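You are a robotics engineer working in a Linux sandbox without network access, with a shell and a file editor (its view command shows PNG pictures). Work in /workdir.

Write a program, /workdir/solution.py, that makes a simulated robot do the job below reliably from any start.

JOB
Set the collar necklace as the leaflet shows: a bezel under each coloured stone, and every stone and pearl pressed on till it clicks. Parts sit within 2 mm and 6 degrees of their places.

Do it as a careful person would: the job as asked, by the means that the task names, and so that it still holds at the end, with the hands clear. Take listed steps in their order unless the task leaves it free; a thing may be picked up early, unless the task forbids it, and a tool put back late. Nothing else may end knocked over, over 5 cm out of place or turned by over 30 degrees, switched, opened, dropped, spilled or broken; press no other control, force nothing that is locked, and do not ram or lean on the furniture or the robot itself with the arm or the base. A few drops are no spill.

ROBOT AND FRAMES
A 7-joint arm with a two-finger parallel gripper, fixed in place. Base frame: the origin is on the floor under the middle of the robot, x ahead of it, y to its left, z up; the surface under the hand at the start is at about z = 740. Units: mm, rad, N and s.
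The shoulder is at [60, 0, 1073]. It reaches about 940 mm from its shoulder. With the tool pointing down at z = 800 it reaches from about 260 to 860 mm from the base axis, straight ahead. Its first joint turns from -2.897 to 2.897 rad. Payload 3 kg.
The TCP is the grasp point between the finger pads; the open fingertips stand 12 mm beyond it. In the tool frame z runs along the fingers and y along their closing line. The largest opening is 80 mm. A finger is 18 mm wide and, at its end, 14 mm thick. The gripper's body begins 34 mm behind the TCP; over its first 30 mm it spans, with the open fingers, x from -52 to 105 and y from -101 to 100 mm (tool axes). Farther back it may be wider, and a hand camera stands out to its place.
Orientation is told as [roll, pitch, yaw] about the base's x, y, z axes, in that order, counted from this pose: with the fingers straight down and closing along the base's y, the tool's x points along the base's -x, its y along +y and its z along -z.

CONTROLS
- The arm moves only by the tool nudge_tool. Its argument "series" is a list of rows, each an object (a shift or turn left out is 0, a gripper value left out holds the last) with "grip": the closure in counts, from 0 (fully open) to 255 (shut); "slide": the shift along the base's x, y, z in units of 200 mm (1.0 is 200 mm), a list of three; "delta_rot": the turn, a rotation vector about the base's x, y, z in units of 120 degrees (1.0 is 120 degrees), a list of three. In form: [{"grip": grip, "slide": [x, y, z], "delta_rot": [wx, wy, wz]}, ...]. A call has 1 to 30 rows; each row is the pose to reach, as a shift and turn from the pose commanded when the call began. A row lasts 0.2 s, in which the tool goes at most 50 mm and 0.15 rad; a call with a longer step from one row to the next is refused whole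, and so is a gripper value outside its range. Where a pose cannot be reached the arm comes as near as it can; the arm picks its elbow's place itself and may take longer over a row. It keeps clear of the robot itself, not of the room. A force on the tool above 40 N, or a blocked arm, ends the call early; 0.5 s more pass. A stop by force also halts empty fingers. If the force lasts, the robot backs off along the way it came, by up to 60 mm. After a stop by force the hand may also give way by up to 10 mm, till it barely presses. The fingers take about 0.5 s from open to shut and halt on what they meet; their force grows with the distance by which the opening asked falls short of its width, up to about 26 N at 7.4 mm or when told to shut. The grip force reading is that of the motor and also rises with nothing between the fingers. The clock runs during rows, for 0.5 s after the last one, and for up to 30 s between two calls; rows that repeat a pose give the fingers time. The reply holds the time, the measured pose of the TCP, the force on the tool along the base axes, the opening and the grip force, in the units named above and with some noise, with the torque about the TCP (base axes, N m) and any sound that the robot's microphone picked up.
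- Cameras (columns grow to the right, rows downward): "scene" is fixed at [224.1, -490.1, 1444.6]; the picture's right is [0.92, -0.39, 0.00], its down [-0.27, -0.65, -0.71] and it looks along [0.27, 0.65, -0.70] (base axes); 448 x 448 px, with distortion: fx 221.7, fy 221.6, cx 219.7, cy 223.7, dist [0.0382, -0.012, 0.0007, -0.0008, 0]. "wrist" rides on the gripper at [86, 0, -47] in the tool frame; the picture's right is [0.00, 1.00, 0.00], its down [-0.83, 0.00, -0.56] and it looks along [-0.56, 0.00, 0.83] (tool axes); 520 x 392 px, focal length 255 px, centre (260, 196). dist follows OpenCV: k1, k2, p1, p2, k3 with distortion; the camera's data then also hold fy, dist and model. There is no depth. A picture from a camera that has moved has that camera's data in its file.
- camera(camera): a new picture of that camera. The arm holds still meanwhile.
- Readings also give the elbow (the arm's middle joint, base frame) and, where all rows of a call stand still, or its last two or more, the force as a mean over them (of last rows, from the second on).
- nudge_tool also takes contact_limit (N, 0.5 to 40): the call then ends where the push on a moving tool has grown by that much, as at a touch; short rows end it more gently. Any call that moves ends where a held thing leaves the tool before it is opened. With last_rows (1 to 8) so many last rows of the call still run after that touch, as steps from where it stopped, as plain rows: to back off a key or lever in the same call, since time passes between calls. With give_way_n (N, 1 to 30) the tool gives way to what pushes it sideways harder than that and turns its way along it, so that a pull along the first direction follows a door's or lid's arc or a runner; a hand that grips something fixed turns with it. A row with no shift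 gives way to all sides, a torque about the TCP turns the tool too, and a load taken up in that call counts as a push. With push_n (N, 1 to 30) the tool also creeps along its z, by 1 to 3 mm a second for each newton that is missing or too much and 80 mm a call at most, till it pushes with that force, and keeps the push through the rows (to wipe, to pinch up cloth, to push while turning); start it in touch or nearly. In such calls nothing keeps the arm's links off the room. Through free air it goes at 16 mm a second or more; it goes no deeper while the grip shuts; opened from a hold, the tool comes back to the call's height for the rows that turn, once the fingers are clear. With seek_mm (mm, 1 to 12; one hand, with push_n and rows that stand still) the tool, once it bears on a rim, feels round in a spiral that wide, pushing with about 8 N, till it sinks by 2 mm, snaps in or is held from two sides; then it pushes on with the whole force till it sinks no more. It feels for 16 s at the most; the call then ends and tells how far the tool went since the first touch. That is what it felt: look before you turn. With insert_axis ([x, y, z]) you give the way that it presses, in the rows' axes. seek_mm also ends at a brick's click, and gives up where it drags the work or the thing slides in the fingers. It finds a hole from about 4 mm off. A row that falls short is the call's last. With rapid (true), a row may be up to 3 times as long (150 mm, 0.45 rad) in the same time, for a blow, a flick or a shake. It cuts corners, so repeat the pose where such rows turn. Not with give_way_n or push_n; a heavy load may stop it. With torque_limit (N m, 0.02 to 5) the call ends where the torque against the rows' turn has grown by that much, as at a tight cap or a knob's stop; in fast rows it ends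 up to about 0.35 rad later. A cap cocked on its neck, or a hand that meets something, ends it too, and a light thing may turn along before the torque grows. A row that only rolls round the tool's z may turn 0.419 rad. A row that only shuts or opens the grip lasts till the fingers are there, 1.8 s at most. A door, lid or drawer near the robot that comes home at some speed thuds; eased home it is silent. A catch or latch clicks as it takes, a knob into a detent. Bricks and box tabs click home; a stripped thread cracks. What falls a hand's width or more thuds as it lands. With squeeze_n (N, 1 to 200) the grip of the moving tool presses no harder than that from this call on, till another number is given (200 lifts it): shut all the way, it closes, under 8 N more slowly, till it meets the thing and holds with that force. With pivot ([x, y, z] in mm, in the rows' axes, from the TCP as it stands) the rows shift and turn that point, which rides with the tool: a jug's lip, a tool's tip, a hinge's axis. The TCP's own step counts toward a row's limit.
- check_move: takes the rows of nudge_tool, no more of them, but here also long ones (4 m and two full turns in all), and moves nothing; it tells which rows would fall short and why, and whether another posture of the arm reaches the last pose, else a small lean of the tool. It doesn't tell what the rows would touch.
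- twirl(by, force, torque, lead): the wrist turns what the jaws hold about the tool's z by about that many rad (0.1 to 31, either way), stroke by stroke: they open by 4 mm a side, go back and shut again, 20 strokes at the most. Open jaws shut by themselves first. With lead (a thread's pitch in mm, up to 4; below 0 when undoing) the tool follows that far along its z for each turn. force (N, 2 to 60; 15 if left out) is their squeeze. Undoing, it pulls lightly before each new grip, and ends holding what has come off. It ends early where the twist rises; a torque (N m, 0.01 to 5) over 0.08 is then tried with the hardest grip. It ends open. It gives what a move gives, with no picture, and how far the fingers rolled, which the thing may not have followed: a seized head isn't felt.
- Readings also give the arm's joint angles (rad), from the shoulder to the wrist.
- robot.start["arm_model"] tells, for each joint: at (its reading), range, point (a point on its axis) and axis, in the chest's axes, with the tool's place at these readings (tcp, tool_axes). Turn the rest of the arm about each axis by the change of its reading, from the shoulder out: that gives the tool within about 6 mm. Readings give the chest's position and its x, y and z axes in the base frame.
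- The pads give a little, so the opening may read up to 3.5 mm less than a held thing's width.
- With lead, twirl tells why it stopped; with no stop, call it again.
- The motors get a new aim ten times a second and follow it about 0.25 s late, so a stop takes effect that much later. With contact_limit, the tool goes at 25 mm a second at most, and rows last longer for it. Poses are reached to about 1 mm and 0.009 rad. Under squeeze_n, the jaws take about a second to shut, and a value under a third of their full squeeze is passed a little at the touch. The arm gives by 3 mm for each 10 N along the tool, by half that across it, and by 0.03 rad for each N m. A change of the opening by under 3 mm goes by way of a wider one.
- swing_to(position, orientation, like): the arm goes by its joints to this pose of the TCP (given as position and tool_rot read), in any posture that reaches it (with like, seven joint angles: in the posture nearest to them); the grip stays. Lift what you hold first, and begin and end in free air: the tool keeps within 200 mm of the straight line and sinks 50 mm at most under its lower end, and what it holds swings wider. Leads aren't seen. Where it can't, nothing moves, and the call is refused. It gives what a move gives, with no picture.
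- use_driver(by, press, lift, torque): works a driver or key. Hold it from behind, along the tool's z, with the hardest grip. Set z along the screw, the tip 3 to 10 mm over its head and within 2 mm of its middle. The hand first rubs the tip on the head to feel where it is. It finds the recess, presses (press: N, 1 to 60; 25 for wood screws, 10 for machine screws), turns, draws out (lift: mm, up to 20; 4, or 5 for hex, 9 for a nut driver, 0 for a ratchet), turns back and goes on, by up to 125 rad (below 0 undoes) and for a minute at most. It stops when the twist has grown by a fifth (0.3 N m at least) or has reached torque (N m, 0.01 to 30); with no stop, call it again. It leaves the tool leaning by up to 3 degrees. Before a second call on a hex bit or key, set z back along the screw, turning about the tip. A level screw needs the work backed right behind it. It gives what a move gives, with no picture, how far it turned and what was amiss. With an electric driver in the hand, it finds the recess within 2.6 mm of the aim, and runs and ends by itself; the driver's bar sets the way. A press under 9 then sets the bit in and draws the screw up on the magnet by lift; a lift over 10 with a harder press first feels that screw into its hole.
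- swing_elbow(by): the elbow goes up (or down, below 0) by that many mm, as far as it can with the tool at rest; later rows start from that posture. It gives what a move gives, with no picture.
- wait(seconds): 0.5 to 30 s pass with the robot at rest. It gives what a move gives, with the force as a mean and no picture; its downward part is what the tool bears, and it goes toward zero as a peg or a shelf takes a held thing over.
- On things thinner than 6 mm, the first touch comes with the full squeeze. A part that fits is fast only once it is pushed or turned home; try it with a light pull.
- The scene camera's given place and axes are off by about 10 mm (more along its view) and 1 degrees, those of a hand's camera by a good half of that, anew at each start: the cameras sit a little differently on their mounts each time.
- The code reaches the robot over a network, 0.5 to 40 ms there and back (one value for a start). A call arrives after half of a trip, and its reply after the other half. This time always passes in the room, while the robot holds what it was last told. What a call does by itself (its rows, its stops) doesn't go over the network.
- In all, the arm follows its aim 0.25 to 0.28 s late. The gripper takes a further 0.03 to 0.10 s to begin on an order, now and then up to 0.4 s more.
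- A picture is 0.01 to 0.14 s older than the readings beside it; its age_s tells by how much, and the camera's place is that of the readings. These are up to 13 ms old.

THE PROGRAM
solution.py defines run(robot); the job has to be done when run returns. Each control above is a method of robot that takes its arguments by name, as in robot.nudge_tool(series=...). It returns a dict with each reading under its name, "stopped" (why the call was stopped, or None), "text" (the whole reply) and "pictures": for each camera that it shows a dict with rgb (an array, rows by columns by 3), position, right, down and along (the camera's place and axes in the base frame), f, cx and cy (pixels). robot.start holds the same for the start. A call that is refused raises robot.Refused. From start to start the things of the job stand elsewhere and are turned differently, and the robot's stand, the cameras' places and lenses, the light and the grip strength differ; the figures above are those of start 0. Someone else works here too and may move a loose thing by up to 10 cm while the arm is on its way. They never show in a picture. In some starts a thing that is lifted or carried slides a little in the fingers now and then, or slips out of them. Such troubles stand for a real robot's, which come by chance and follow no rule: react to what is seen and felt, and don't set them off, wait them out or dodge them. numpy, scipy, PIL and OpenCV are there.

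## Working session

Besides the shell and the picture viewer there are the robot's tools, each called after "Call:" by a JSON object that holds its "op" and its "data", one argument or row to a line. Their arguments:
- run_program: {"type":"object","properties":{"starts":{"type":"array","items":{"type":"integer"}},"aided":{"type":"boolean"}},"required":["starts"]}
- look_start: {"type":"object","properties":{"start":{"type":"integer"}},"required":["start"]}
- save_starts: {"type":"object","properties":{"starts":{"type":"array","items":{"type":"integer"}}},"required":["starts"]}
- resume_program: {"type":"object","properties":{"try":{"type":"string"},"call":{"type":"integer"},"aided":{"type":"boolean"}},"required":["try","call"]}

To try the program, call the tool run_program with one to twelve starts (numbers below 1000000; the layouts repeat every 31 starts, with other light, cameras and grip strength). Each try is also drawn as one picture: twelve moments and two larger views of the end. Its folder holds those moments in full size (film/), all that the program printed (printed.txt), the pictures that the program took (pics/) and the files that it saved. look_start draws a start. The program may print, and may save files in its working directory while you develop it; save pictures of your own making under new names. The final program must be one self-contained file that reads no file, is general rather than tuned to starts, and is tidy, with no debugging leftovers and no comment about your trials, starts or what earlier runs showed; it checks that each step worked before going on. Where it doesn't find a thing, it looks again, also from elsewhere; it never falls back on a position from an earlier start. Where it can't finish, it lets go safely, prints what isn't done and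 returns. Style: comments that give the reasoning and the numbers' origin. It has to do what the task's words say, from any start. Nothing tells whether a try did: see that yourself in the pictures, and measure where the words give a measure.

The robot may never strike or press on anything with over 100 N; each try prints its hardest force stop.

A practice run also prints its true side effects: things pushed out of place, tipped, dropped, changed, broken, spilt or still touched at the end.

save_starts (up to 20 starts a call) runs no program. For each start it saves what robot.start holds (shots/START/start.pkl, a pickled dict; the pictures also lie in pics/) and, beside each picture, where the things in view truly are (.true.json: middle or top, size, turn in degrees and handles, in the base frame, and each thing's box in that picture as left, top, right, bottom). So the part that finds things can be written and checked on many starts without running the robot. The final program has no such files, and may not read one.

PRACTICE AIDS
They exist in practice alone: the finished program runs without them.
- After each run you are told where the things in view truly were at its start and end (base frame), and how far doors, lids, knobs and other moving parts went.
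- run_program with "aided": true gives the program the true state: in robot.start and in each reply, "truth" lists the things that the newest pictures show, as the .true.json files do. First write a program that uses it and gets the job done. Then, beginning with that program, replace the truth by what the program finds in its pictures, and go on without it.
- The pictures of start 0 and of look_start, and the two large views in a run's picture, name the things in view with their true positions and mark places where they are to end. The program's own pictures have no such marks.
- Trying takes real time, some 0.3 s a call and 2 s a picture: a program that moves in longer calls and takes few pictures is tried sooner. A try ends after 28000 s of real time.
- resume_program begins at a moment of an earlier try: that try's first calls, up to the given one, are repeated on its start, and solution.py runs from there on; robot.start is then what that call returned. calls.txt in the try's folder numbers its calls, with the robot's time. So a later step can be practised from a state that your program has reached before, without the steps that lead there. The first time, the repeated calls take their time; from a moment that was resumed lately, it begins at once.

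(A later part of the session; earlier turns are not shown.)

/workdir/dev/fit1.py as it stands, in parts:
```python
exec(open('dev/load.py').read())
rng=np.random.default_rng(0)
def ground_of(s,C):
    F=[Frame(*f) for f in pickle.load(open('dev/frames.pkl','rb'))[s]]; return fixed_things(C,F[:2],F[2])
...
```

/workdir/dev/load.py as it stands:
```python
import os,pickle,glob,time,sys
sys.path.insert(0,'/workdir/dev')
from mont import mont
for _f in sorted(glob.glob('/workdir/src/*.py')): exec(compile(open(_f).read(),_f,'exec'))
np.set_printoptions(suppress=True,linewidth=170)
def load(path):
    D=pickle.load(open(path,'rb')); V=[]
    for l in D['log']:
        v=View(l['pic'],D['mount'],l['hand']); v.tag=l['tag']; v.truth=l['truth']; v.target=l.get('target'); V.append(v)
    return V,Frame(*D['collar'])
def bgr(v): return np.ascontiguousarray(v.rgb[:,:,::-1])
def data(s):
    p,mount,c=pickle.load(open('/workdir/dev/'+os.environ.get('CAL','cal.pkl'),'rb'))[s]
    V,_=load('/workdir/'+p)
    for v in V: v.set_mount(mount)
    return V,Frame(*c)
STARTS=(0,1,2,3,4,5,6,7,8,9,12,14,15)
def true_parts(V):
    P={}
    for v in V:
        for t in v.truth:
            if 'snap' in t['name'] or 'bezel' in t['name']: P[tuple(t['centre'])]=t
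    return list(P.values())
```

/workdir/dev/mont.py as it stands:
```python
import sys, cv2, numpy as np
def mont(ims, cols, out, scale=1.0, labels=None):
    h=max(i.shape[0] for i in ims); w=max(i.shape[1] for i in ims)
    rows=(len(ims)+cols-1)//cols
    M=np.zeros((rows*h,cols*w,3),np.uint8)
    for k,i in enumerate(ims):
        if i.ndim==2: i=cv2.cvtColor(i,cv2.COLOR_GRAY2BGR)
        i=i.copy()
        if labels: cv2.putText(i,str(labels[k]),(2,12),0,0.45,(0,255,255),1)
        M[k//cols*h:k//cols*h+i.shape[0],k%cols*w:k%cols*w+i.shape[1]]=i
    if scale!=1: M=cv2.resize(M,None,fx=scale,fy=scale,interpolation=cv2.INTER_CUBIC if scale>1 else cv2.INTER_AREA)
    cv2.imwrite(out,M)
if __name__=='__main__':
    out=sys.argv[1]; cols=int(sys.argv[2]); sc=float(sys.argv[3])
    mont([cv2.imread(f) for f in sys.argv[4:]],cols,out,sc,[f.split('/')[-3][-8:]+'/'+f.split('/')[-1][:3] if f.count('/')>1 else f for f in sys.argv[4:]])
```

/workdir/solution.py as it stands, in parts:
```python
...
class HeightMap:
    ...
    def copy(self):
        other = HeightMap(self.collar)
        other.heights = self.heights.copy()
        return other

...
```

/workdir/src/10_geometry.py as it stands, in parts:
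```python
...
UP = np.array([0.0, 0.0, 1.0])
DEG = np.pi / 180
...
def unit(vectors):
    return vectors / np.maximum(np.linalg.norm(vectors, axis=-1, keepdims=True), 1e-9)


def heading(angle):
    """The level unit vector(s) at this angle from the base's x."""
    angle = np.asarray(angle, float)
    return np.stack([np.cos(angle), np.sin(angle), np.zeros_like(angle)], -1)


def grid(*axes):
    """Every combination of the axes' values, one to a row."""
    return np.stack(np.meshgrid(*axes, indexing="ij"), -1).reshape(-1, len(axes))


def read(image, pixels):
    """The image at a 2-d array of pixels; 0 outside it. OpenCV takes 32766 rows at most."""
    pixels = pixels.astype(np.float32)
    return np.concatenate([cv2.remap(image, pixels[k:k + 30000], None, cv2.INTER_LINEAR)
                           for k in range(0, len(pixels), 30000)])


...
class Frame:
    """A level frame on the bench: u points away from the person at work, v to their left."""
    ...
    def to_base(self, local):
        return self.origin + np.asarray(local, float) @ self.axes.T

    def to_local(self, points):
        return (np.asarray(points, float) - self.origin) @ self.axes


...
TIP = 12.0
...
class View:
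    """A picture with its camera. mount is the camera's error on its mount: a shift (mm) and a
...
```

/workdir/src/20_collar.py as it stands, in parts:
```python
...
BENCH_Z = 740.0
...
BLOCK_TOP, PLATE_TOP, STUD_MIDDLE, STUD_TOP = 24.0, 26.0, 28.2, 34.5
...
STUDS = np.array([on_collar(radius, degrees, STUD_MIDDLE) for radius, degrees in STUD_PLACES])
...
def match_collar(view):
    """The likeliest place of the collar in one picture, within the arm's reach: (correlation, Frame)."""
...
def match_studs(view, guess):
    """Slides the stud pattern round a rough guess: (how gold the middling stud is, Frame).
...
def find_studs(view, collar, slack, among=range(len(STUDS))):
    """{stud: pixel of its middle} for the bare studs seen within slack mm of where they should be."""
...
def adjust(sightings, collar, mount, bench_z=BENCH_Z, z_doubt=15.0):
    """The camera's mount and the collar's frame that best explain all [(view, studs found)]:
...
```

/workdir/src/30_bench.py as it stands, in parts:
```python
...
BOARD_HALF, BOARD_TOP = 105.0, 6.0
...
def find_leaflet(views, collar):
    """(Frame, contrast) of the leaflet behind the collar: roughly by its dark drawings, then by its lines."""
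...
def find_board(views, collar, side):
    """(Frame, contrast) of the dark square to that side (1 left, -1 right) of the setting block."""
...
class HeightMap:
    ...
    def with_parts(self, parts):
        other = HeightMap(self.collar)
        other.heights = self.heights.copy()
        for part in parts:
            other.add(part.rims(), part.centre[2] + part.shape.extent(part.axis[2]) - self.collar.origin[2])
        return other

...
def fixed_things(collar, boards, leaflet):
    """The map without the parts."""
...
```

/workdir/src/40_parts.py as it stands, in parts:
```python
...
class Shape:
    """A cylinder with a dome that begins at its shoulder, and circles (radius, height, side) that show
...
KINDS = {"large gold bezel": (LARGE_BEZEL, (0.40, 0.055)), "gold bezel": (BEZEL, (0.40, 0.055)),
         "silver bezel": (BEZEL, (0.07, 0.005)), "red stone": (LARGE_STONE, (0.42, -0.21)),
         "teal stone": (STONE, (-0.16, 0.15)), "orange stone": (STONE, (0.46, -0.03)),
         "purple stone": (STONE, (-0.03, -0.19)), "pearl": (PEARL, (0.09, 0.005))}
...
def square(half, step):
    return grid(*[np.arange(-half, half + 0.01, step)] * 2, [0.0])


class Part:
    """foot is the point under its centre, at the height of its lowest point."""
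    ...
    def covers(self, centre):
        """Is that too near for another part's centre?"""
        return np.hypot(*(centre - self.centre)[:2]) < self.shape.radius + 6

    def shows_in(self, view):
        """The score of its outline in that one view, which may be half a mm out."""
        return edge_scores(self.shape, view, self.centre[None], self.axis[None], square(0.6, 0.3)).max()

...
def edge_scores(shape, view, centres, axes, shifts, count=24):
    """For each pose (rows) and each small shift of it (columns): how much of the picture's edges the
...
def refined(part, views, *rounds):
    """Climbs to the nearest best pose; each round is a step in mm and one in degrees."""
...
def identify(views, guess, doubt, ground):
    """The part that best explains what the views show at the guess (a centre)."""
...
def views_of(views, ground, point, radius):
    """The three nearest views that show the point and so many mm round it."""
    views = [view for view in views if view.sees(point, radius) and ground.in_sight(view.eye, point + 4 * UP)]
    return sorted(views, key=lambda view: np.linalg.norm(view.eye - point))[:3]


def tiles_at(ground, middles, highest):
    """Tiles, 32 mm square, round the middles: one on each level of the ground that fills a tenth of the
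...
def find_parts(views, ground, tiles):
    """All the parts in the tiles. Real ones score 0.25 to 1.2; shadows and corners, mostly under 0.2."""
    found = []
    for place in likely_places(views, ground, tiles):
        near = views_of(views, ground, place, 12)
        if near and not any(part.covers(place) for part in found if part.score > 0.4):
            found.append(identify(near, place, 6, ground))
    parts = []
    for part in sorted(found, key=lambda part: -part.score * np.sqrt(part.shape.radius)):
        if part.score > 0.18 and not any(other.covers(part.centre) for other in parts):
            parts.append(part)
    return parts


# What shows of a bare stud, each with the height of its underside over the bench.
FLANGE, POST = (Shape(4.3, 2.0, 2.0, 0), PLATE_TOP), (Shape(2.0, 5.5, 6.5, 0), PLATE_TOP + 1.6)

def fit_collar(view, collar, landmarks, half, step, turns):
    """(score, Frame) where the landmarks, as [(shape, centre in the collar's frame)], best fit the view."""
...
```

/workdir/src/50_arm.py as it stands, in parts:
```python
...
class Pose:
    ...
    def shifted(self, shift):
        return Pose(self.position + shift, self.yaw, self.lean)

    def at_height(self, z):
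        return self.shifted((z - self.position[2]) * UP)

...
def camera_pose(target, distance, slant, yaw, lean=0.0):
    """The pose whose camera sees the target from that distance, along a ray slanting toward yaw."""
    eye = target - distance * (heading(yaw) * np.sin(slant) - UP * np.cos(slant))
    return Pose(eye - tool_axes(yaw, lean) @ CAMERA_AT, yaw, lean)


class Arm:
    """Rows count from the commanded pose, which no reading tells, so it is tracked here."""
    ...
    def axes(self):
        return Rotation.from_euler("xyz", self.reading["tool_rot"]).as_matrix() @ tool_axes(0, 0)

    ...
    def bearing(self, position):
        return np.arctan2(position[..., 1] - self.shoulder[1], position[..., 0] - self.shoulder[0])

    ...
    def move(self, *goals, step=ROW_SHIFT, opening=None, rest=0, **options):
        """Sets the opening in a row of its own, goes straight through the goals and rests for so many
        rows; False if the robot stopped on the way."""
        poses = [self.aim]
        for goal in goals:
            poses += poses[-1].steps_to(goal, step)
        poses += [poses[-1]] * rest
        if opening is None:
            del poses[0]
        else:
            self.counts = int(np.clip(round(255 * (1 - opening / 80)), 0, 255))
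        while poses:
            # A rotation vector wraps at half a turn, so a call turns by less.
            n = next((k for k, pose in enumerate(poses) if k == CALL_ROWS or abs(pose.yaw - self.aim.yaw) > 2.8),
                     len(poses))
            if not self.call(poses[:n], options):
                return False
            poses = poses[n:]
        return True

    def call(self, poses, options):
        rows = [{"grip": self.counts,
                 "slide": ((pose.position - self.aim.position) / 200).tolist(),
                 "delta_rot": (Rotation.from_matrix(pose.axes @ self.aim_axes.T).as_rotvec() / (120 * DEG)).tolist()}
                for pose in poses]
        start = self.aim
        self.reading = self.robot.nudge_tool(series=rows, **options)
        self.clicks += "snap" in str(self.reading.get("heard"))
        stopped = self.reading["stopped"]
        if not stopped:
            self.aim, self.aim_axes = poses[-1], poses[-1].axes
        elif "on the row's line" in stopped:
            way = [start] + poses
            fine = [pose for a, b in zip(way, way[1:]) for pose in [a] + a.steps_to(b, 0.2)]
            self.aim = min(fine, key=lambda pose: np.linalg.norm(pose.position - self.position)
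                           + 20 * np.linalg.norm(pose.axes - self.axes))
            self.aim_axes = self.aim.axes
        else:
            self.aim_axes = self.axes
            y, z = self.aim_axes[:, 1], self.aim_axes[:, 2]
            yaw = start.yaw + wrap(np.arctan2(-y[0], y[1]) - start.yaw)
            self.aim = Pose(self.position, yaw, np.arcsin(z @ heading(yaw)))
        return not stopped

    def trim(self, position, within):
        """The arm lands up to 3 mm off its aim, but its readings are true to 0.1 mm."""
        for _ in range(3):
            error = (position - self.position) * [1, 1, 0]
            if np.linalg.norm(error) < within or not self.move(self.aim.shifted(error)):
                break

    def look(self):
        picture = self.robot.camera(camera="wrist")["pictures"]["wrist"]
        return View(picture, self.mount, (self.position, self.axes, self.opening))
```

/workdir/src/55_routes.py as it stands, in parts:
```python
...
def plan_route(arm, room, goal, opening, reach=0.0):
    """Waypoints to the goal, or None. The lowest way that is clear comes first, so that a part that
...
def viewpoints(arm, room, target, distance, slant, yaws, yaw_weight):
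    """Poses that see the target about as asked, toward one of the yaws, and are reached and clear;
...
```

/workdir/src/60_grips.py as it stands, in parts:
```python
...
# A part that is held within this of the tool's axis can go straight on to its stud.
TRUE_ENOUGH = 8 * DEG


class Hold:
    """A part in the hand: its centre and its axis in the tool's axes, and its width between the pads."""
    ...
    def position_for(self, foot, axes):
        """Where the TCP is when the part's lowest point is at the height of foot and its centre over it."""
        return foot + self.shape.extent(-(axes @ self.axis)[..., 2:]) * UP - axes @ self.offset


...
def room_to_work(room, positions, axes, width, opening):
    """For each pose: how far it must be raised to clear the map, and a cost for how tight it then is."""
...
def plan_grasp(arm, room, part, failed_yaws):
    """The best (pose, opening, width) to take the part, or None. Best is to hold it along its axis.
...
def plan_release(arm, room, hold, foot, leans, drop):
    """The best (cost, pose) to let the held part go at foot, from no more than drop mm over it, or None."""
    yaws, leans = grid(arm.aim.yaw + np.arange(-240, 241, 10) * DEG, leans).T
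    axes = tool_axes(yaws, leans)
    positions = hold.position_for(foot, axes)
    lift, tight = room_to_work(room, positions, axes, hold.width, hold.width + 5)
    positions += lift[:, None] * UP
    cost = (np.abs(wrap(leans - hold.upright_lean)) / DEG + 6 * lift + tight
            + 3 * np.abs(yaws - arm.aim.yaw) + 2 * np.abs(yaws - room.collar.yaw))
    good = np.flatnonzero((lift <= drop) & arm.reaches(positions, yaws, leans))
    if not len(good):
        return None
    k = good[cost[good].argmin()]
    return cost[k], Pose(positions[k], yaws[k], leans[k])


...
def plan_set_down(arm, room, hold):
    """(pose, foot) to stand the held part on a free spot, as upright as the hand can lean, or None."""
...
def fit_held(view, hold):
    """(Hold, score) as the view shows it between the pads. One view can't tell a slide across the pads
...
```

```bash
cd /workdir && cat > src/70_workplace.py <<'E'


# ---------------------------------------------------------------------------------------------
# Keeping track of the workplace
# ---------------------------------------------------------------------------------------------

# The leaflet's steps in their order, as (kind, stud). Studs 0 to 6 are the outer row, 7 to 10 the inner.
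STEPS = [(kind, stud) for kind, studs in (
    ("large gold bezel", [3]), ("gold bezel", [1, 5]), ("silver bezel", [0, 2, 4, 6]),
    ("red stone", [3]), ("teal stone", [2, 4]), ("orange stone", [1, 5]), ("purple stone", [0, 6]),
    ("pearl", [7, 8, 9, 10])) for stud in studs]
# A stone or pearl that has clicked stands 3 mm over the plate.
SNAP_SEAT = PLATE_TOP + 3
# At this height the fingertips pass over the leaflet, the tallest thing on the bench.
SAFE_Z = BENCH_Z + 300
# Views of the studs as (turn, distance, slant, lean). Turning and leaning the hand between them
# tells an error of the camera's mount from a shift of the collar.
STUD_VIEWS = [(0, 230, 15, -20), (-60, 200, 15, -20), (-60, 190, 42, 10),
              (0, 175, 35, 0), (60, 190, 42, 10), (60, 200, 15, -20)]
# From 240 mm above these places (u, v) nearly all of the bench is seen twice.
SURVEY = [(-160, 220), (-160, 400), (-20, 400), (-20, 220), (80, 0), (-20, -220), (-20, -400), (-160, -400), (-160, -220)]


class Trouble(Exception):
    """A step went otherwise than planned. near is where a part may now lie unseen."""

    def __init__(self, message, near=None):
        super().__init__(message)
        self.near = near


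class Workplace:
    """Where everything is, with the looking that keeps it up to date and the moves that keep clear of it."""

    def __init__(self, arm):
        self.arm = arm
        self.collar = self.ground = self.hold = None
        self.loose, self.done = [], []
        self.surveys = 0

    def seat(self, kind, stud):
        return Part(kind, self.collar.to_base([*STUDS[stud, :2], PLATE_TOP if KINDS[kind][0].is_bezel else SNAP_SEAT]))

    def room(self, without=None):
        return self.ground.with_parts([part for part in self.loose if part is not without]
                                      + [self.seat(*step) for step in self.done])

    def landmarks(self, studs):
        """What shows uppermost on each of these studs, for fit_collar."""
        marks = []
        for stud in studs:
            parts = [self.seat(*step) for step in self.done if step[1] == stud][-1:]
            marks += [(part.shape, self.collar.to_local(part.centre)) for part in parts]
            bare = [FLANGE, POST] if not parts else [POST] if parts[0].shape.is_bezel else []
            marks += [(shape, [*STUDS[stud, :2], height + shape.height / 2]) for shape, height in bare]
        return marks

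    def move(self, *goals, **options):
        arrived = self.arm.move(*goals, **options)
        # The opening reads up to 3.5 mm less than what is held.
        if self.hold and self.arm.opening < self.hold.width - 5:
            self.hold = None
            raise Trouble("the part slipped out of the fingers", near=self.arm.position)
        return arrived

    def travel(self, *goals, **options):
        """A move through free air, where any stop is trouble."""
        if not self.move(*goals, **options):
            raise Trouble(self.arm.reading["stopped"])

    def go(self, pose, room, opening=None, rest=0):
        """False if there is no clear way or the arm falls short."""
        reach = max(self.hold.past_tips, 0) if self.hold else 0
        route = plan_route(self.arm, room, pose, opening or self.arm.opening, reach)
        if route is not None:
            self.travel(*route, opening=opening, rest=rest)
        return route is not None and np.linalg.norm(self.arm.position - pose.position) < 6

    def look_from(self, *goals):
        """A picture may be 0.14 s older than the pose that comes with it, so the arm first comes to rest."""
        self.travel(*goals, opening=80, rest=2)
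        return self.arm.look()

    def see(self, target, distance, slant, yaws=None):
        """A list with a view of the target, taken toward one of the yaws if they are given; or an empty one."""
        room = self.room()
        wish = ([self.collar.yaw], 0.1) if yaws is None else (yaws, 1.0)
        for pose in viewpoints(self.arm, room, target, distance, slant * DEG, *wish):
            if self.go(pose, room, 80, rest=2):
                return [self.arm.look()]
        return []

    def overlook(self, guess):
        """A view of that guess at the collar, by a way that needs no map."""
        middle = guess.to_base([-60, 0, PLATE_TOP])
        pose = camera_pose(middle, 390, 20 * DEG, self.arm.bearing(middle), -15 * DEG)
        # Between 330 and 520 mm from the base the hand is clear of the robot and of the shelf on the wall.
        out = np.hypot(*pose.position[:2])
        position = np.r_[pose.position[:2] * np.clip(out, 330, 520) / out, max(pose.position[2], SAFE_Z)]
        return self.look_from(self.arm.aim.at_height(max(self.arm.aim.position[2], SAFE_Z)),
                              Pose(position, pose.yaw, pose.lean))

    def stud_view(self, turn, distance, slant, lean):
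        return self.look_from(camera_pose(self.collar.to_base([-70, 0, STUD_MIDDLE]), distance, slant * DEG,
                                          self.collar.yaw + turn * DEG, lean * DEG))

    def find_collar(self):
        """Goes over the likeliest guess, and then the next, till the studs show; returns that view."""
        guesses = [match_collar(View(picture)) for picture in self.arm.robot.start["pictures"].values()]
        guesses += [(0.3, Frame(*(560 * heading(bearing))[:2], BENCH_Z, bearing)) for bearing in (-0.8, 0, 0.8)]
        for _ in range(10):
            guesses.sort(key=lambda guess: guess[0])
            score, guess = guesses.pop()
            view = self.overlook(guess)
            closer, guess = match_collar(view)
            if guess:
                # The studs score about 0.2, anything else under 0.05.
                gold, self.collar = match_studs(view, guess)
                if gold > 0.08:
                    return view
            guesses.append((min(closer, score - 0.2), guess or guesses[-1][1]))
        raise Trouble("the collar was not found")

    def calibrate(self):
        """Finds the collar and the camera's mount from the bare studs; returns the views taken."""
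        arm, view = self.arm, self.find_collar()
        sightings = [(view, find_studs(view, self.collar, 4))]
        for place in STUD_VIEWS:
            arm.mount, self.collar, _ = adjust(sightings, self.collar, arm.mount)
            view = self.stud_view(*place)
            sightings.append((view, find_studs(view, match_studs(view, self.collar)[1], 4)))
        arm.mount, self.collar, _ = adjust(sightings, self.collar, arm.mount)
        sightings = [(view, find_studs(view, self.collar, 3)) for view, _ in sightings[1:]]
        arm.mount, self.collar, error = adjust(sightings, self.collar, arm.mount)
        if error > 1 or sum(len(found) for _, found in sightings) < 30:
            raise Trouble("the views of the studs don't agree")
        return [view for view, _ in sightings]

    def find_collar_again(self):
        """Follows a collar that may have been moved, with whatever is on it by now; returns the views taken."""
        view, marks = self.overlook(self.collar), self.landmarks(range(len(STUDS)))
        guesses = [self.collar] + [Frame(*guess.origin[:2], self.collar.origin[2], guess.yaw)
                                   for guess in match_collar(view)[1:] if guess]
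        _, self.collar = max((fit_collar(view, guess, marks, 14, 1, np.arange(-7, 8) * DEG) for guess in guesses),
                             key=lambda fit: fit[0])
        views = [self.stud_view(*STUD_VIEWS[k]) for k in (0, 3)]
        for view in views:
            _, self.collar = fit_collar(view, self.collar, marks, 3, 0.2, np.arange(-6, 7) * DEG / 4)
        return views

    def survey(self, views):
        """Finds the leaflet, the boards and the loose parts. views are of the collar, from its front.
        A later survey looks from other sides, and on the block too."""
        collar, turn = self.collar, (0, 30, -30)[self.surveys % 3] * DEG
        views = views + [self.look_from(Pose(collar.to_base([-40, 0, 250]), collar.yaw, 12 * DEG))]
        leaflet, _ = find_leaflet(views, collar)
        self.ground = fixed_things(collar, [], leaflet)
        sides = {-1: [], 0: [], 1: []}
        for u, v in SURVEY:
            sides[np.sign(v)] += self.see(collar.to_base([u, v, 0]), 240, 0, [collar.yaw + turn])
        self.ground = fixed_things(collar, [find_board(sides[k], collar, k)[0] for k in (-1, 1) if sides[k]], leaflet)
        self.loose = []
        self.scan(sum(sides.values(), views), collar.to_base(grid(np.arange(-192, 200, 32), np.arange(-592, 593, 32), [0])),
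                  on_block=self.surveys > 0)
        self.surveys += 1

    def scan(self, views, middles, on_block=False):
        """Replaces what was known of the tiles round these middles by what the views show there."""
        highest = (PLATE_TOP if on_block else BOARD_TOP) + 3

        def low(part):
            return part.foot[2] - self.collar.origin[2] < highest

        def in_view(part):
            inside = np.abs((part.centre - middles) @ self.collar.axes)[:, :2].max(1).min() <= 16
            return inside and low(part) and views_of(views, self.ground, part.centre, 12)

        seats = [self.seat(*step) for step in self.done]
        found = [part for part in find_parts(views, self.ground, tiles_at(self.ground, middles, highest))
                 if low(part) and not any(seat.covers(part.centre) for seat in seats)]
        self.loose = distinct(found + [part for part in self.loose if not in_view(part)])

    def inspect(self, point, distance, half, on_block):
        """Looks at the square round the point afresh; returns the views."""
        views = self.see(point, distance, 12)
        self.scan(views, point + square(half, 32) @ self.collar.axes.T, on_block)
        return views
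E
cat > src/80_job.py <<'E'


# ---------------------------------------------------------------------------------------------
# The job
# ---------------------------------------------------------------------------------------------

# From this far over a part the open fingers clear the block, and the camera sees the part past them.
HOVER = 48.0
TRIES = 12


class Job(Workplace):
    def __init__(self, arm):
        super().__init__(arm)
        self.failures = []

    def failed_yaws(self, part):
        return [yaw for centre, yaw in self.failures if part.covers(centre)]

    def on_block(self, part):
        return part.foot[2] - self.collar.origin[2] > BOARD_TOP + 3

    def of_kind(self, kind):
        return [part for part in self.loose if part.kind == kind]

    def search(self, kind):
        """For a kind that is missing: a close look at the finds of which there are too many, since one
        may have been misjudged from afar, and then at the whole bench."""
        wanted = [step[0] for step in STEPS if step not in self.done]
        for part in [part for part in self.loose if len(self.of_kind(part.kind)) > wanted.count(part.kind)][:5]:
            self.inspect(part.centre, 150, 32, self.on_block(part))
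            if self.of_kind(kind):
                return
        self.survey(self.find_collar_again())

    def locate(self, kind):
        """(part, close views of it): a sure and near one of that kind, checked to be still there."""
        if not self.of_kind(kind):
            self.search(kind)
        if not self.of_kind(kind):
            raise Trouble("none was found")
        chosen = min(self.of_kind(kind), key=lambda part: np.linalg.norm(part.centre - self.arm.position) / 1000
                     - 3 * min(part.score, 0.5) + len(self.failed_yaws(part)))
        views = self.inspect(chosen.centre, 150, 48, self.on_block(chosen))
        for part in self.of_kind(kind):
            if views and np.linalg.norm(part.centre - chosen.centre) < 20:
                return part, views
        self.failures.append((chosen.centre, np.nan))
        raise Trouble("it is not where it was seen", near=chosen.centre)

    def study(self, part, views):
        """The part as fitted to the views. The last of them must still show it."""
        self.loose.remove(part)
        views = [view for view in views if views_of([view], self.ground, part.centre, 8)][-3:]
        seen = identify(views, part.centre, 4, self.ground) if views else None
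        if not seen or seen.shows_in(views[-1]) < 0.12:
            self.failures.append((part.centre, np.nan))
            raise Trouble("it is no longer there", near=part.centre)
        self.loose.append(seen)
        return seen

    def plan_for(self, part):
        """(room, pose, opening, width). If other parts leave no room for the fingers, the nearest is moved."""
        room = self.room(without=part)
        plan = plan_grasp(self.arm, room, part, self.failed_yaws(part))
        if plan:
            return room, *plan
        self.failures.append((part.centre, np.nan))
        raise Crowded(part)

    def hover(self, part):
        """A list with the view from over the planned grasp, or from elsewhere if the block hides the part."""
        room, pose, _, _ = self.plan_for(part)
        if self.go(pose.shifted(HOVER * UP), room, 80, rest=2):
            views = views_of([self.arm.look()], self.ground, part.centre, 8)
            if views:
                return views
        return self.see(part.centre, 140, 40)

    def pick(self, part, views):
        arm = self.arm
        views = views + self.hover(part)
        part = self.study(part, views)
        if part.tilt > 50 * DEG and not part.shape.is_bezel:
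            # Only a look along its axis tells the socket's end from the dome's.
            along = np.arctan2(part.axis[1], part.axis[0])
            part = self.study(part, views + self.see(part.centre, 130, 55, [along, along + np.pi]))
        room, pose, opening, width = self.plan_for(part)
        over = pose.shifted((part.shape.height + 4) * UP)
        self.failures.append((part.centre, pose.yaw))
        if not self.go(over, self.room(), opening):
            raise Trouble("the arm doesn't get there")
        arm.trim(over.position, 0.5)
        if not self.move(arm.aim.shifted(pose.position - arm.position), step=4, contact_limit=4):
            raise Trouble("the fingers met something on the way down")
        self.move(opening=0, rest=1)
        self.loose.remove(part)
        if not width - 4 < arm.opening < width + 2:
            self.move(opening=opening)
            raise Trouble(f"the fingers shut to {arm.opening:.0f} mm, not {width:.0f}", near=part.centre)
        self.failures.pop()
        # The pads bring the part to the middle between them.
        offset = (part.centre - arm.position) @ arm.axes * [1, 0, 1]
        self.hold = Hold(part.kind, offset, part.axis @ arm.axes, width)

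    def let_go(self):
        opening, self.hold = self.hold.width + RELEASE_GAP * 2, None
        self.move(opening=opening)
        self.travel(self.arm.aim.shifted(HOVER * UP), rest=2)

    def set_down(self):
        """Stands the held part on a free spot, to be taken up again with a better grip."""
        kind, room = self.hold.kind, self.room()
        plan = plan_set_down(self.arm, room, self.hold)
        if not plan or not self.go(plan[0].shifted(12 * UP), room):
            raise Trouble("there is no way to set it down")
        pose, foot = plan
        self.move(self.arm.aim.shifted(pose.position - self.arm.position), step=3, contact_limit=3)
        self.loose.append(Part(kind, foot, score=1.0))
        self.let_go()

    def check_over(self, stud):
        """One picture from over the stud tells how the part sits in the fingers now, and where the collar is."""
        view = self.arm.look()
        seen, score = fit_held(view, self.hold)
        slid = abs(seen.offset[0] - self.hold.offset[0])
        if score > 0.2 and (slid > 3 or seen.axis @ self.hold.axis < np.cos(12 * DEG)):
            self.hold = seen
            raise Trouble("the part has shifted in the fingers")
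        if score > 0.2 and slid > 1.2:
            self.hold = Hold(seen.kind, seen.offset, self.hold.axis, seen.width)
        near = np.flatnonzero(np.linalg.norm(STUDS - STUDS[stud], axis=1) < 70)
        score, collar = fit_collar(view, self.collar, self.landmarks(near), 4, 0.2, [0])
        if score < 0.12:
            raise CollarMoved()
        self.collar = collar

    def press(self, seat):
        """Lowers the held part on to its stud; True if a bezel is down on the plate or another part has clicked."""
        arm, clicks = self.arm, self.arm.clicks
        home = self.hold.position_for(seat.foot, arm.axes)

        def is_home():
            # On top of the post a bezel would be 8 mm high, on its flange 2 mm.
            return arm.position[2] - home[2] < 4.5 if seat.shape.is_bezel else arm.clicks > clicks

        over = home + (self.collar.origin[2] + STUD_TOP + 2.5 - seat.foot[2]) * UP
        if self.move(arm.aim.shifted(over - arm.position), step=5, contact_limit=4):
            arm.trim(over, 0.35)
        # The snap takes about 3 N. The arm gives by 3 mm for 10 N, so it is aimed that much too deep.
        self.move(arm.aim.shifted((home[2] - 3 - arm.position[2]) * UP), step=2.5, contact_limit=9)
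        if not is_home():
            self.move(rest=3, push_n=10, seek_mm=3, insert_axis=[0, 0, -1])
        return is_home()

    def is_set(self, step, views):
        seat = self.seat(*step)
        seen = refined(seat, views, (0.6, 3), (0.25, 1.5))
        return seen.score > 0.2 and np.linalg.norm(seen.centre - seat.centre) < 2 and seen.tilt < 8 * DEG

    def set_on(self, stud):
        step, room = (self.hold.kind, stud), self.room()
        plan = plan_release(self.arm, room, self.hold, self.seat(*step).foot, [self.hold.upright_lean], 1.0)
        if not plan:
            raise Trouble("this grip leaves no room at the stud")
        for _ in range(2):
            # From here the camera sees the stud under the part.
            if not self.go(plan[1].shifted(28 * UP), room, rest=2):
                raise Trouble("the arm doesn't get to the stud")
            self.check_over(stud)
            if self.press(self.seat(*step)):
                break
        else:
            raise Trouble("it doesn't go on")
        seat = self.seat(*step)
        self.done.append(step)
        self.let_go()
        # A click is proof enough. A bezel is only laid on, so it is looked at, twice if in doubt.
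        if seat.shape.is_bezel:
            views = [self.arm.look()]
            if not self.is_set(step, views) and not self.is_set(step, views + self.see(seat.centre, 150, 12)):
                self.done.remove(step)
                raise Trouble("it doesn't lie flat on the plate", near=seat.centre)

    def attempt(self, kind, stud):
        try:
            self.pick(*self.locate(kind))
        except Crowded as crowded:
            others = [part for part in self.loose if 0 < np.linalg.norm(part.centre - crowded.part.centre) < 110]
            if not others:
                raise
            nearest = min(others, key=lambda part: np.linalg.norm(part.centre - crowded.part.centre))
            self.pick(nearest, self.see(nearest.centre, 150, 12))
            self.set_down()
        else:
            self.set_on(stud) if self.hold.is_true else self.set_down()

    def recover(self, trouble):
        """Gets the hand clear and empty, and looks for what may have moved."""
        self.move(self.arm.aim.at_height(max(self.arm.position[2], self.collar.origin[2] + 75)))
        if self.hold:
            self.set_down()
        if isinstance(trouble, CollarMoved):
            self.survey(self.find_collar_again())
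        elif trouble.near is not None:
            # Someone may have moved it by 100 mm, and what falls may roll as far.
            self.inspect(np.r_[trouble.near[:2], self.collar.origin[2]], 260, 128, on_block=True)

    def next_step(self, tries):
        """The first step still to do. A stone waits for its bezel, which couldn't go on after it."""
        for k, step in enumerate(STEPS):
            under = [other for other in STEPS[:k] if other[1] == step[1]]
            if step not in self.done and tries[step] < TRIES and all(other in self.done for other in under):
                return step

    def work(self):
        views = self.calibrate()
        self.survey([views[0], views[3]])
        tries, trouble = dict.fromkeys(STEPS, 0), None
        while step := self.next_step(tries):
            tries[step] += 1
            try:
                if trouble:
                    self.recover(trouble)
                trouble = None
                self.attempt(*step)
            except (Trouble, self.arm.robot.Refused) as error:
                print(f"{step[0]} for stud {step[1]}: {error}")
                trouble = error if isinstance(error, Trouble) else Trouble("refused")
        if trouble:
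            self.recover(trouble)

    def finish(self):
        """Leaves the hand empty and clear, and says what a last look finds amiss."""
        if self.hold:
            self.move(self.arm.aim.at_height(self.collar.origin[2]), step=4, contact_limit=3)
            self.let_go()
        views = self.see(self.collar.to_base([-85, 0, PLATE_TOP]), 190, 15) if self.ground else []
        self.move(self.arm.aim.at_height(max(self.arm.position[2], SAFE_Z)))
        for step in STEPS:
            uppermost = [other for other in self.done if other[1] == step[1]][-1:] == [step]
            if step not in self.done:
                print(f"Not done: {step[0]} on stud {step[1]}.")
            elif views and uppermost and not self.is_set(step, views):
                print(f"The last look doesn't confirm the {step[0]} on stud {step[1]}.")
        print(f"{len(self.done)} of {len(STEPS)} parts are set.")


def run(robot):
    job = Job(Arm(robot))
    for phase in (job.work, job.finish):
        try:
            phase()
        except (Trouble, robot.Refused) as error:
            print(f"Can't go on: {error}")
E
python3 - <<'E'
def sub(f,a,b):
    s=open(f).read(); assert s.count(a)==1,(f,a,s.count(a)); open(f,'w').write(s.replace(a,b))
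import os; os.chdir('/workdir')
sub('src/70_workplace.py','''class Workplace:''','''class Crowded(Trouble):
    def __init__(self, part):
        super().__init__("there is no room for the fingers")
        self.part = part


class CollarMoved(Trouble):
    def __init__(self):
        super().__init__("the collar is not where it was")


class Workplace:''')
sub('src/40_parts.py','''    parts = []
    for part in sorted(found, key=lambda part: -part.score * np.sqrt(part.shape.radius)):
        if part.score > 0.18 and not any(other.covers(part.centre) for other in parts):
            parts.append(part)
    return parts
''','''    return [part for part in found if part.score > 0.18]


def distinct(found):
    """Of finds that overlap, the one that explains the most edge."""
    parts = []
    for part in sorted(found, key=lambda part: -part.score * np.sqrt(part.shape.radius)):
        if not any(other.covers(part.centre) for other in parts):
            parts.append(part)
    return parts
''')
sub('src/60_grips.py','''TRUE_ENOUGH = 8 * DEG
''','''TRUE_ENOUGH = 8 * DEG
# Each finger opens by this much to let go: more than the arm strays as it rises, and room is short on the collar.
RELEASE_GAP = 3.0
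''')
sub('src/60_grips.py','hold.width + 5)','hold.width + 2 * RELEASE_GAP)')
sub('src/50_arm.py','''        if opening is None:
            del poses[0]
        else:
            self.counts = int(np.clip(round(255 * (1 - opening / 80)), 0, 255))
''','''        counts = self.counts if opening is None else int(np.clip(round(255 * (1 - opening / 80)), 0, 255))
        if counts == self.counts:
            del poses[0]
        self.counts = counts
''')
sub('src/50_arm.py','''        if not stopped:
            self.aim, self.aim_axes = poses[-1], poses[-1].axes
        elif "on the row's line" in stopped:''','''        if not stopped and "push_n" not in options:
            self.aim, self.aim_axes = poses[-1], poses[-1].axes
        elif "on the row's line" in str(stopped):''')
E
cat > dev/plan2.py <<'E'
exec(open('dev/fit1.py').read().split("if __name__")[0])
class R: pass
for s in (0,2,5):
    V,C=data(s); r=R(); r.start=pickle.load(open(f'shots/{s}/start.pkl','rb')); arm=Arm(r); arm.aim=Pose([0,0,0],C.yaw)
    J=Job(arm); J.collar=C; J.ground=ground_of(s,C); o=[]
    for kind,stud in STEPS:
        sh=KINDS[kind][0]; room=J.room(); row=[]
        for dx,dz in ((0,0),(2,-1),(-2,-1)):
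            h=Hold(kind,np.array([dx,0,TIP+sh.grip-sh.height/2+dz]),-UP,2*sh.radius)
            pl=plan_release(arm,room,h,J.seat(kind,stud).foot,[0.],1.0)
            if pl is None: row.append(None); continue
            l,t=room_to_work(room,pl[1].position[None],pl[1].axes[None],h.width,h.width+6)
            row.append((round((pl[1].yaw-C.yaw)/DEG),int(t[0])))
        o.append((stud,row)); J.done.append((kind,stud))
    print(s,o)
    v=[v for v in V if v.tag=='cal']; J.done=[]
    for w in v:
        sc,F=fit_collar(w,C,J.landmarks(range(11)),3,.2,[0]); print(round(sc,2),C.to_local(F.origin).round(1)[:2],end=' ')
    print()
E
python3 dev/plan2.py
```

```text
0 [(3, [(-90, 0), (30, 4), (-40, 4)]), (1, [(0, 0), (0, 0), (0, 0)]), (5, [(0, 0), (0, 0), (0, 0)]), (0, [(-50, 0), (-60, 0), (-40, 0)]), (2, [(80, 0), (70, 4), (80, 4)]), (4, [(-80, 0), (-70, 4), (-80, 4)]), (6, [(50, 0), (60, 0), (40, 0)]), (3, [(0, 0), (0, 0), (0, 0)]), (2, [(-40, 0), (60, 0), (50, 0)]), (4, [(40, 0), (-60, 0), (-50, 0)]), (1, [(-10, 0), (0, 0), (-20, 0)]), (5, [(10, 0), (0, 0), (20, 0)]), (0, [(0, 0), (0, 0), (0, 0)]), (6, [(0, 0), (0, 0), (0, 0)]), (7, [(50, 4), (40, 4), (50, 4)]), (8, [(0, 4), (0, 4), (0, 4)]), (9, [(0, 4), (0, 4), (0, 4)]), (10, [(-50, 4), (-40, 4), (-50, 4)])]
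0.43 [ 0.3 -0. ] 0.37 [0. 0.] 0.33 [ 0.4 -0.4] 0.38 [0.4 0.1] 0.37 [0. 0.] 0.46 [0.3 0.3] 
2 [(3, [(-90, 0), (-30, 4), (-40, 4)]), (1, [(0, 0), (0, 0), (0, 0)]), (5, [(0, 0), (0, 0), (0, 0)]), (0, [(-50, 0), (-60, 0), (-40, 0)]), (2, [(80, 0), (70, 4), (80, 4)]), (4, [(-80, 0), (-70, 4), (-80, 4)]), (6, [(50, 0), (60, 0), (40, 0)]), (3, [(0, 0), (0, 0), (0, 0)]), (2, [(-40, 0), (60, 0), (50, 0)]), (4, [(40, 0), (-60, 0), (-50, 0)]), (1, [(-10, 0), (0, 0), (-20, 0)]), (5, [(10, 0), (0, 0), (20, 0)]), (0, [(0, 0), (0, 0), (0, 0)]), (6, [(0, 0), (0, 0), (0, 0)]), (7, [(50, 4), (40, 4), (50, 4)]), (8, [(0, 4), (0, 4), (0, 4)]), (9, [(0, 4), (0, 4), (0, 4)]), (10, [(-50, 4), (-40, 4), (-50, 4)])]
0.43 [ 0.6 -0.3] 0.36 [-0.4  0.1] 0.39 [ 0.4 -0.1] 0.44 [ 0.7 -0.1] 0.4 [-0.  -0.3] 0.4 [-0.3  0.6] 
5 [(3, [(-90, 0), (30, 4), (-40, 4)]), (1, [(0, 0), (0, 0), (0, 0)]), (5, [(0, 0), (0, 0), (0, 0)]), (0, [(-50, 0), (-60, 0), (-40, 0)]), (2, [(80, 0), (70, 4), (80, 4)]), (4, [(-80, 0), (-70, 4), (-80, 4)]), (6, [(50, 0), (60, 0), (40, 0)]), (3, [(0, 0), (0, 0), (0, 0)]), (2, [(-40, 0), (60, 0), (50, 0)]), (4, [(40, 0), (-60, 0), (-50, 0)]), (1, [(-10, 0), (0, 0), (-20, 0)]), (5, [(10, 0), (0, 0), (20, 0)]), (0, [(0, 0), (0, 0), (0, 0)]), (6, [(0, 0), (0, 0), (0, 0)]), (7, [(50, 4), (40, 4), (50, 4)]), (8, [(0, 4), (0, 4), (0, 4)]), (9, [(0, 4), (0, 4), (0, 4)]), (10, [(-50, 4), (-40, 4), (-50, 4)])]
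0.49 [-0.3  0.3] 0.37 [-0.  -0.3] 0.37 [ 0.1 -0.1] 0.44 [0.4 0.1] 0.4 [0.1 0.4] 0.42 [0. 0.] 
```

```bash
cd /workdir && df -h . | tail -1; du -sh runs/009_start0; ls runs/009_start0/pics | head -8; cat runs/009_start0/pics/$(ls runs/009_start0/pics | grep wrist.json | head -2 | tail -1) | head -c 700; echo; cat > dev/stud.py <<'E'
exec(open('dev/load.py').read())
D=[data(s) for s in (0,1,3,4,5,7,8)]
def sc(shape,z):
    out=[]
    for V,C in D:
        for v in V:
            if v.tag!='cal' or np.linalg.norm(v.eye-C.to_base([-70,0,28]))>195: continue
            d=unit((C.to_base([-70,0,28])-v.eye)*[1,1,0]); S=np.arange(-1,1.01,.1)[:,None]*d
            m=np.mean([edge_scores(shape,v,C.to_base(p*[1,1,0]+[0,0,z+shape.height/2])[None],UP[None],S)[0] for p in STUDS],0)
            out.append(np.r_[m.max(),S[m.argmax()]@d])
    return np.array(out).mean(0).round(2).tolist()
for r in (4.0,4.3,4.6):
  for z in (26,26.4,26.8): print('flange',r,z,[sc(Shape(r,h,h,0),z) for h in (1.2,1.6,2,2.5)])
for r in (2.0,2.3):
  for dome in (1,1.8): print('post',r,dome,[sc(Shape(r,h-dome,h,0),28) for h in (6,6.5,7,7.5)])
E
python3 dev/stud.py
```

```text
/dev/vda        252G  1.9G   80G   3% /
30M	runs/009_start0
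000_scene.json
000_scene.png
000_wrist.json
000_wrist.png
002_wrist.json
002_wrist.png
005_wrist.json
005_wrist.png
{"position": [280.1, 288.4, 1132.6], "right": [-0.7947, 0.6069, 0.0005], "down": [0.5733, 0.7502, 0.3293], "along": [0.1995, 0.262, -0.9443], "f": 254.7, "cx": 260.0, "cy": 196.0, "age_s": 0.049}
flange 4.0 26 [[0.35, 0.59], [0.34, 0.47], [0.32, 0.37], [0.29, 0.47]]
flange 4.0 26.4 [[0.37, 0.35], [0.36, 0.25], [0.33, 0.19], [0.31, 0.44]]
flange 4.0 26.8 [[0.39, 0.11], [0.36, 0.04], [0.34, 0.08], [0.34, 0.34]]
flange 4.3 26 [[0.38, 0.7], [0.37, 0.57], [0.35, 0.42], [0.31, 0.35]]
flange 4.3 26.4 [[0.41, 0.51], [0.39, 0.37], [0.36, 0.25], [0.32, 0.29]]
flange 4.3 26.8 [[0.43, 0.27], [0.4, 0.17], [0.37, 0.13], [0.34, 0.26]]
flange 4.6 26 [[0.35, 0.82], [0.34, 0.68], [0.32, 0.5], [0.28, 0.19]]
flange 4.6 26.4 [[0.37, 0.64], [0.35, 0.52], [0.32, 0.37], [0.28, 0.3]]
flange 4.6 26.8 [[0.39, 0.45], [0.37, 0.32], [0.33, 0.22], [0.29, 0.29]]
post 2.0 1 [[0.47, 0.18], [0.44, 0.02], [0.37, -0.13], [0.29, -0.23]]
post 2.0 1.8 [[0.45, 0.49], [0.47, 0.29], [0.45, 0.11], [0.4, -0.07]]
post 2.3 1 [[0.47, 0.26], [0.42, 0.02], [0.34, -0.19], [0.25, -0.36]]
post 2.3 1.8 [[0.45, 0.62], [0.47, 0.4], [0.45, 0.15], [0.38, -0.09]]
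```

```bash
cd /workdir && python3 - <<'E'
def sub(f,a,b):
    s=open(f).read(); assert s.count(a)==1,(f,a,s.count(a)); open(f,'w').write(s.replace(a,b))
sub('src/40_parts.py',"FLANGE, POST = (Shape(4.3, 2.0, 2.0, 0), PLATE_TOP), (Shape(2.0, 5.5, 6.5, 0), PLATE_TOP + 1.6)",
"FLANGE, POST = (Shape(4.3, 1.0, 1.0, 0), PLATE_TOP + 1.2), (Shape(2.1, 5.4, 6.7, 0), PLATE_TOP + 2)")
E
cat > dev/trace.py <<'E'


# ---- development tracing ----
import pickle, time, traceback, functools
_L=open('log.txt','w',buffering=1); _S=dict(job=None,n=0,views=[],truth=[],all={})
np.set_printoptions(suppress=True,linewidth=200)
def _t(): return _S['job'].arm.reading.get('t',0) if _S['job'] else 0
def _log(*a): print(f"[{_S['n']:4d} {_t():6.1f}]",*a,file=_L)
def _loc(p):
    J=_S['job']; return (J.collar.to_local(p) if J.collar else np.array(p)).round(1).tolist()
def _isp(t): return 'snap' in t['name'] or 'bezel' in t['name']
def _near(p):
    T=[t for t in _S['truth'] if _isp(t)]
    if not T: return ''
    t=min(T,key=lambda t:np.linalg.norm(np.array(t['centre'])-p)); d=np.array(t['centre'])-p
    return f"TRUE {t['name']} d={d.round(1).tolist()} tilt={t['tilt']} z={t['foot_top_z']}"
def _p(p): return f"{p.kind} {_loc(p.centre)} tilt {p.tilt/DEG:.0f} sc {p.score:.2f} {_near(p.centre)}"
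def _pose(P): return f"{_loc(P.position)} yaw {(P.yaw-_S['job'].collar.yaw)/DEG:.0f} lean {P.lean/DEG:.0f}"
def _h(h): return f"off {h.offset.round(1).tolist()} axis {h.axis.round(2).tolist()} true={h.is_true}"
class _Robot:
    def __init__(s,r): s._r=r; s.start=r.start; s.Refused=r.Refused
    def __getattr__(s,k):
        def f(**kw):
            r=getattr(s._r,k)(**kw); _S['n']+=1
            if r.get('truth') is not None: _S['truth']=r['truth']
            o={a:b for a,b in kw.items() if a!='series'}
            if k=='nudge_tool' and (r['stopped'] or o or r.get('heard')):
                _log('   call',o,'pos',_loc(r['position']),'F',r['wrist_force'],'w',r['grip_width'],r['grasp_force'],'heard',r.get('heard'),'|',str(r['stopped'])[:150].replace('the force on the tool changed by as much as was asked; the commanded pose now lies on the row\'s line, as far along as the tool got','CONTACT'))
            if k=='camera': _S['pic']=r['pictures']['wrist']
            return r
        return f
def _wrap(owner,name,before=None,after=None):
    g=globals(); f=g[name] if owner is None else getattr(owner,name)
    def w(*a,**k):
        if before: before(*a,**k)
        t0=time.process_time(); r=f(*a,**k); _S['dt']=time.process_time()-t0
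        if after: after(r,*a,**k)
        return r
    if owner is None: g[name]=w
    else: setattr(owner,name,w)
def _look(v,arm):
    J=_S['job']; v.n=_S['n']; p=dict(_S['pic']); p['rgb']=cv2.imencode('.png',v.rgb)[1]
    _S['views'].append(dict(n=_S['n'],pic=p,hand=v.hand,truth=_S['truth'],mount=arm.mount.copy(),by=[f.name for f in traceback.extract_stack() if f.name not in('w','_look')][-4:],
        collar=J.collar and np.r_[J.collar.origin,J.collar.yaw],done=list(J.done),hold=J.hold and (J.hold.kind,J.hold.offset,J.hold.axis,J.hold.width)))
_wrap(Arm,'look',after=_look)
def _called(r,arm,poses,o):
    e=np.linalg.norm(arm.position-arm.aim.position)
    if e>4 and not o: _log('   OFF AIM',round(e,1),_loc(arm.position),arm.reading['joint angles'])
_wrap(Arm,'call',after=_called)
_wrap(Job,'__init__',after=lambda r,s,a:_S.update(job=s))
_wrap(Job,'calibrate',after=lambda r,s:_log('calibrated',s.arm.mount[:3].round(1),s.collar.origin.round(2),round(s.collar.yaw/DEG,2)))
_wrap(None,'find_leaflet',after=lambda r,*a:_log('leaflet',_loc(r[0].origin),round(r[1],2)))
_wrap(None,'find_board',after=lambda r,*a:_log('board',_loc(r[0].origin),round(r[1],2)))
_wrap(None,'fixed_things',after=lambda r,c,b,l:_S.update(frames=[np.r_[f.origin,f.yaw] for f in b+[l]]))
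def _surveyed(r,s,v):
    _log('survey',len(s.loose),'cpu',round(_S['dt']))
    keep=_S['truth']; _S['truth']=list({tuple(t['centre']):t for v in _S['views'][-12:] for t in v['truth']}.values())
    for p in sorted(s.loose,key=lambda p:p.kind): _log('    ',_p(p))
    _S['truth']=keep
_wrap(Job,'survey',after=_surveyed)
_wrap(Job,'attempt',before=lambda s,k,n:_log('==',k,n))
_wrap(Job,'inspect',after=lambda r,s,p,d,h,b:_log('  inspect',_loc(p),d,len(r),'cpu',round(_S['dt'],1),[(q.kind,round(q.score,2),round(q.tilt/DEG)) for q in s.loose if np.abs(q.centre-p).max()<h+16]))
_wrap(Job,'study',after=lambda r,s,p,v:_log('  study',_p(r),len(v)))
_wrap(None,'plan_grasp',after=lambda r,*a:_log('  grasp',r and (_pose(r[0]),round(r[1]-r[2],1))))
_wrap(Job,'pick',after=lambda r,s,*a:_log('  holds',s.arm.opening,_h(s.hold)))
def _held(r,v,h):
    pos,ax,_=v.hand; c=pos+ax@h.offset
    _log('  in hand',_h(r[0]),'sc',round(r[1],2),'slid',round(r[0].offset[0]-h.offset[0],1),'w',_S['job'].arm.opening,_near(c))
_wrap(None,'fit_held',after=_held)
_wrap(None,'fit_collar',after=lambda r,v,c,*a:_log('  collar',round(r[0],2),c.to_local(r[1].origin).round(1)[:2],round((r[1].yaw-c.yaw)/DEG,2)))
_wrap(None,'plan_set_down',after=lambda r,*a:_log('  set down',r and _pose(r[0])))
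def _pressed(r,s,seat):
    home=s.hold.position_for(seat.foot,s.arm.axes); _log('  pressed',r,'off',(s.arm.position-home).round(1).tolist(),_pose(s.arm.aim),_near(seat.centre))
_wrap(Job,'press',after=_pressed)
def _isset(r,s,step,views):
    seat=s.seat(*step); q=refined(seat,views,(0.6,3),(0.25,1.5)); _log('  is_set',r,step,(q.centre-seat.centre).round(1).tolist(),_p(q))
_wrap(Job,'is_set',after=_isset)
_print=print
def print(*a,**k):
    _print(*a,**k)
    if 'file' not in k: _log('!!',*a)
_run=run
def run(robot):
    t0=time.time()
    try: _run(_Robot(robot))
    except Exception: _log(traceback.format_exc()); _print(traceback.format_exc()[-600:])
    pickle.dump(dict(views=_S['views'],frames=_S.get('frames')),open('views.pkl','wb')); _print('wall',round(time.time()-t0),'sim',_t())
E
cat > dev/build.sh <<'E'
#!/bin/bash
cd /workdir
if [ "$1" = final ]; then cat src/*.py > solution.py; else cat src/*.py dev/trace.py $2 > solution.py; fi
python3 -m py_compile solution.py && rm -rf __pycache__ && wc -l solution.py
E
chmod +x dev/build.sh && dev/build.sh; python3 -m pyflakes solution.py 2>&1 | head; python3 --version
```

```text
1623 solution.py
python3.13: No module named pyflakes
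Python 3.13.15
```

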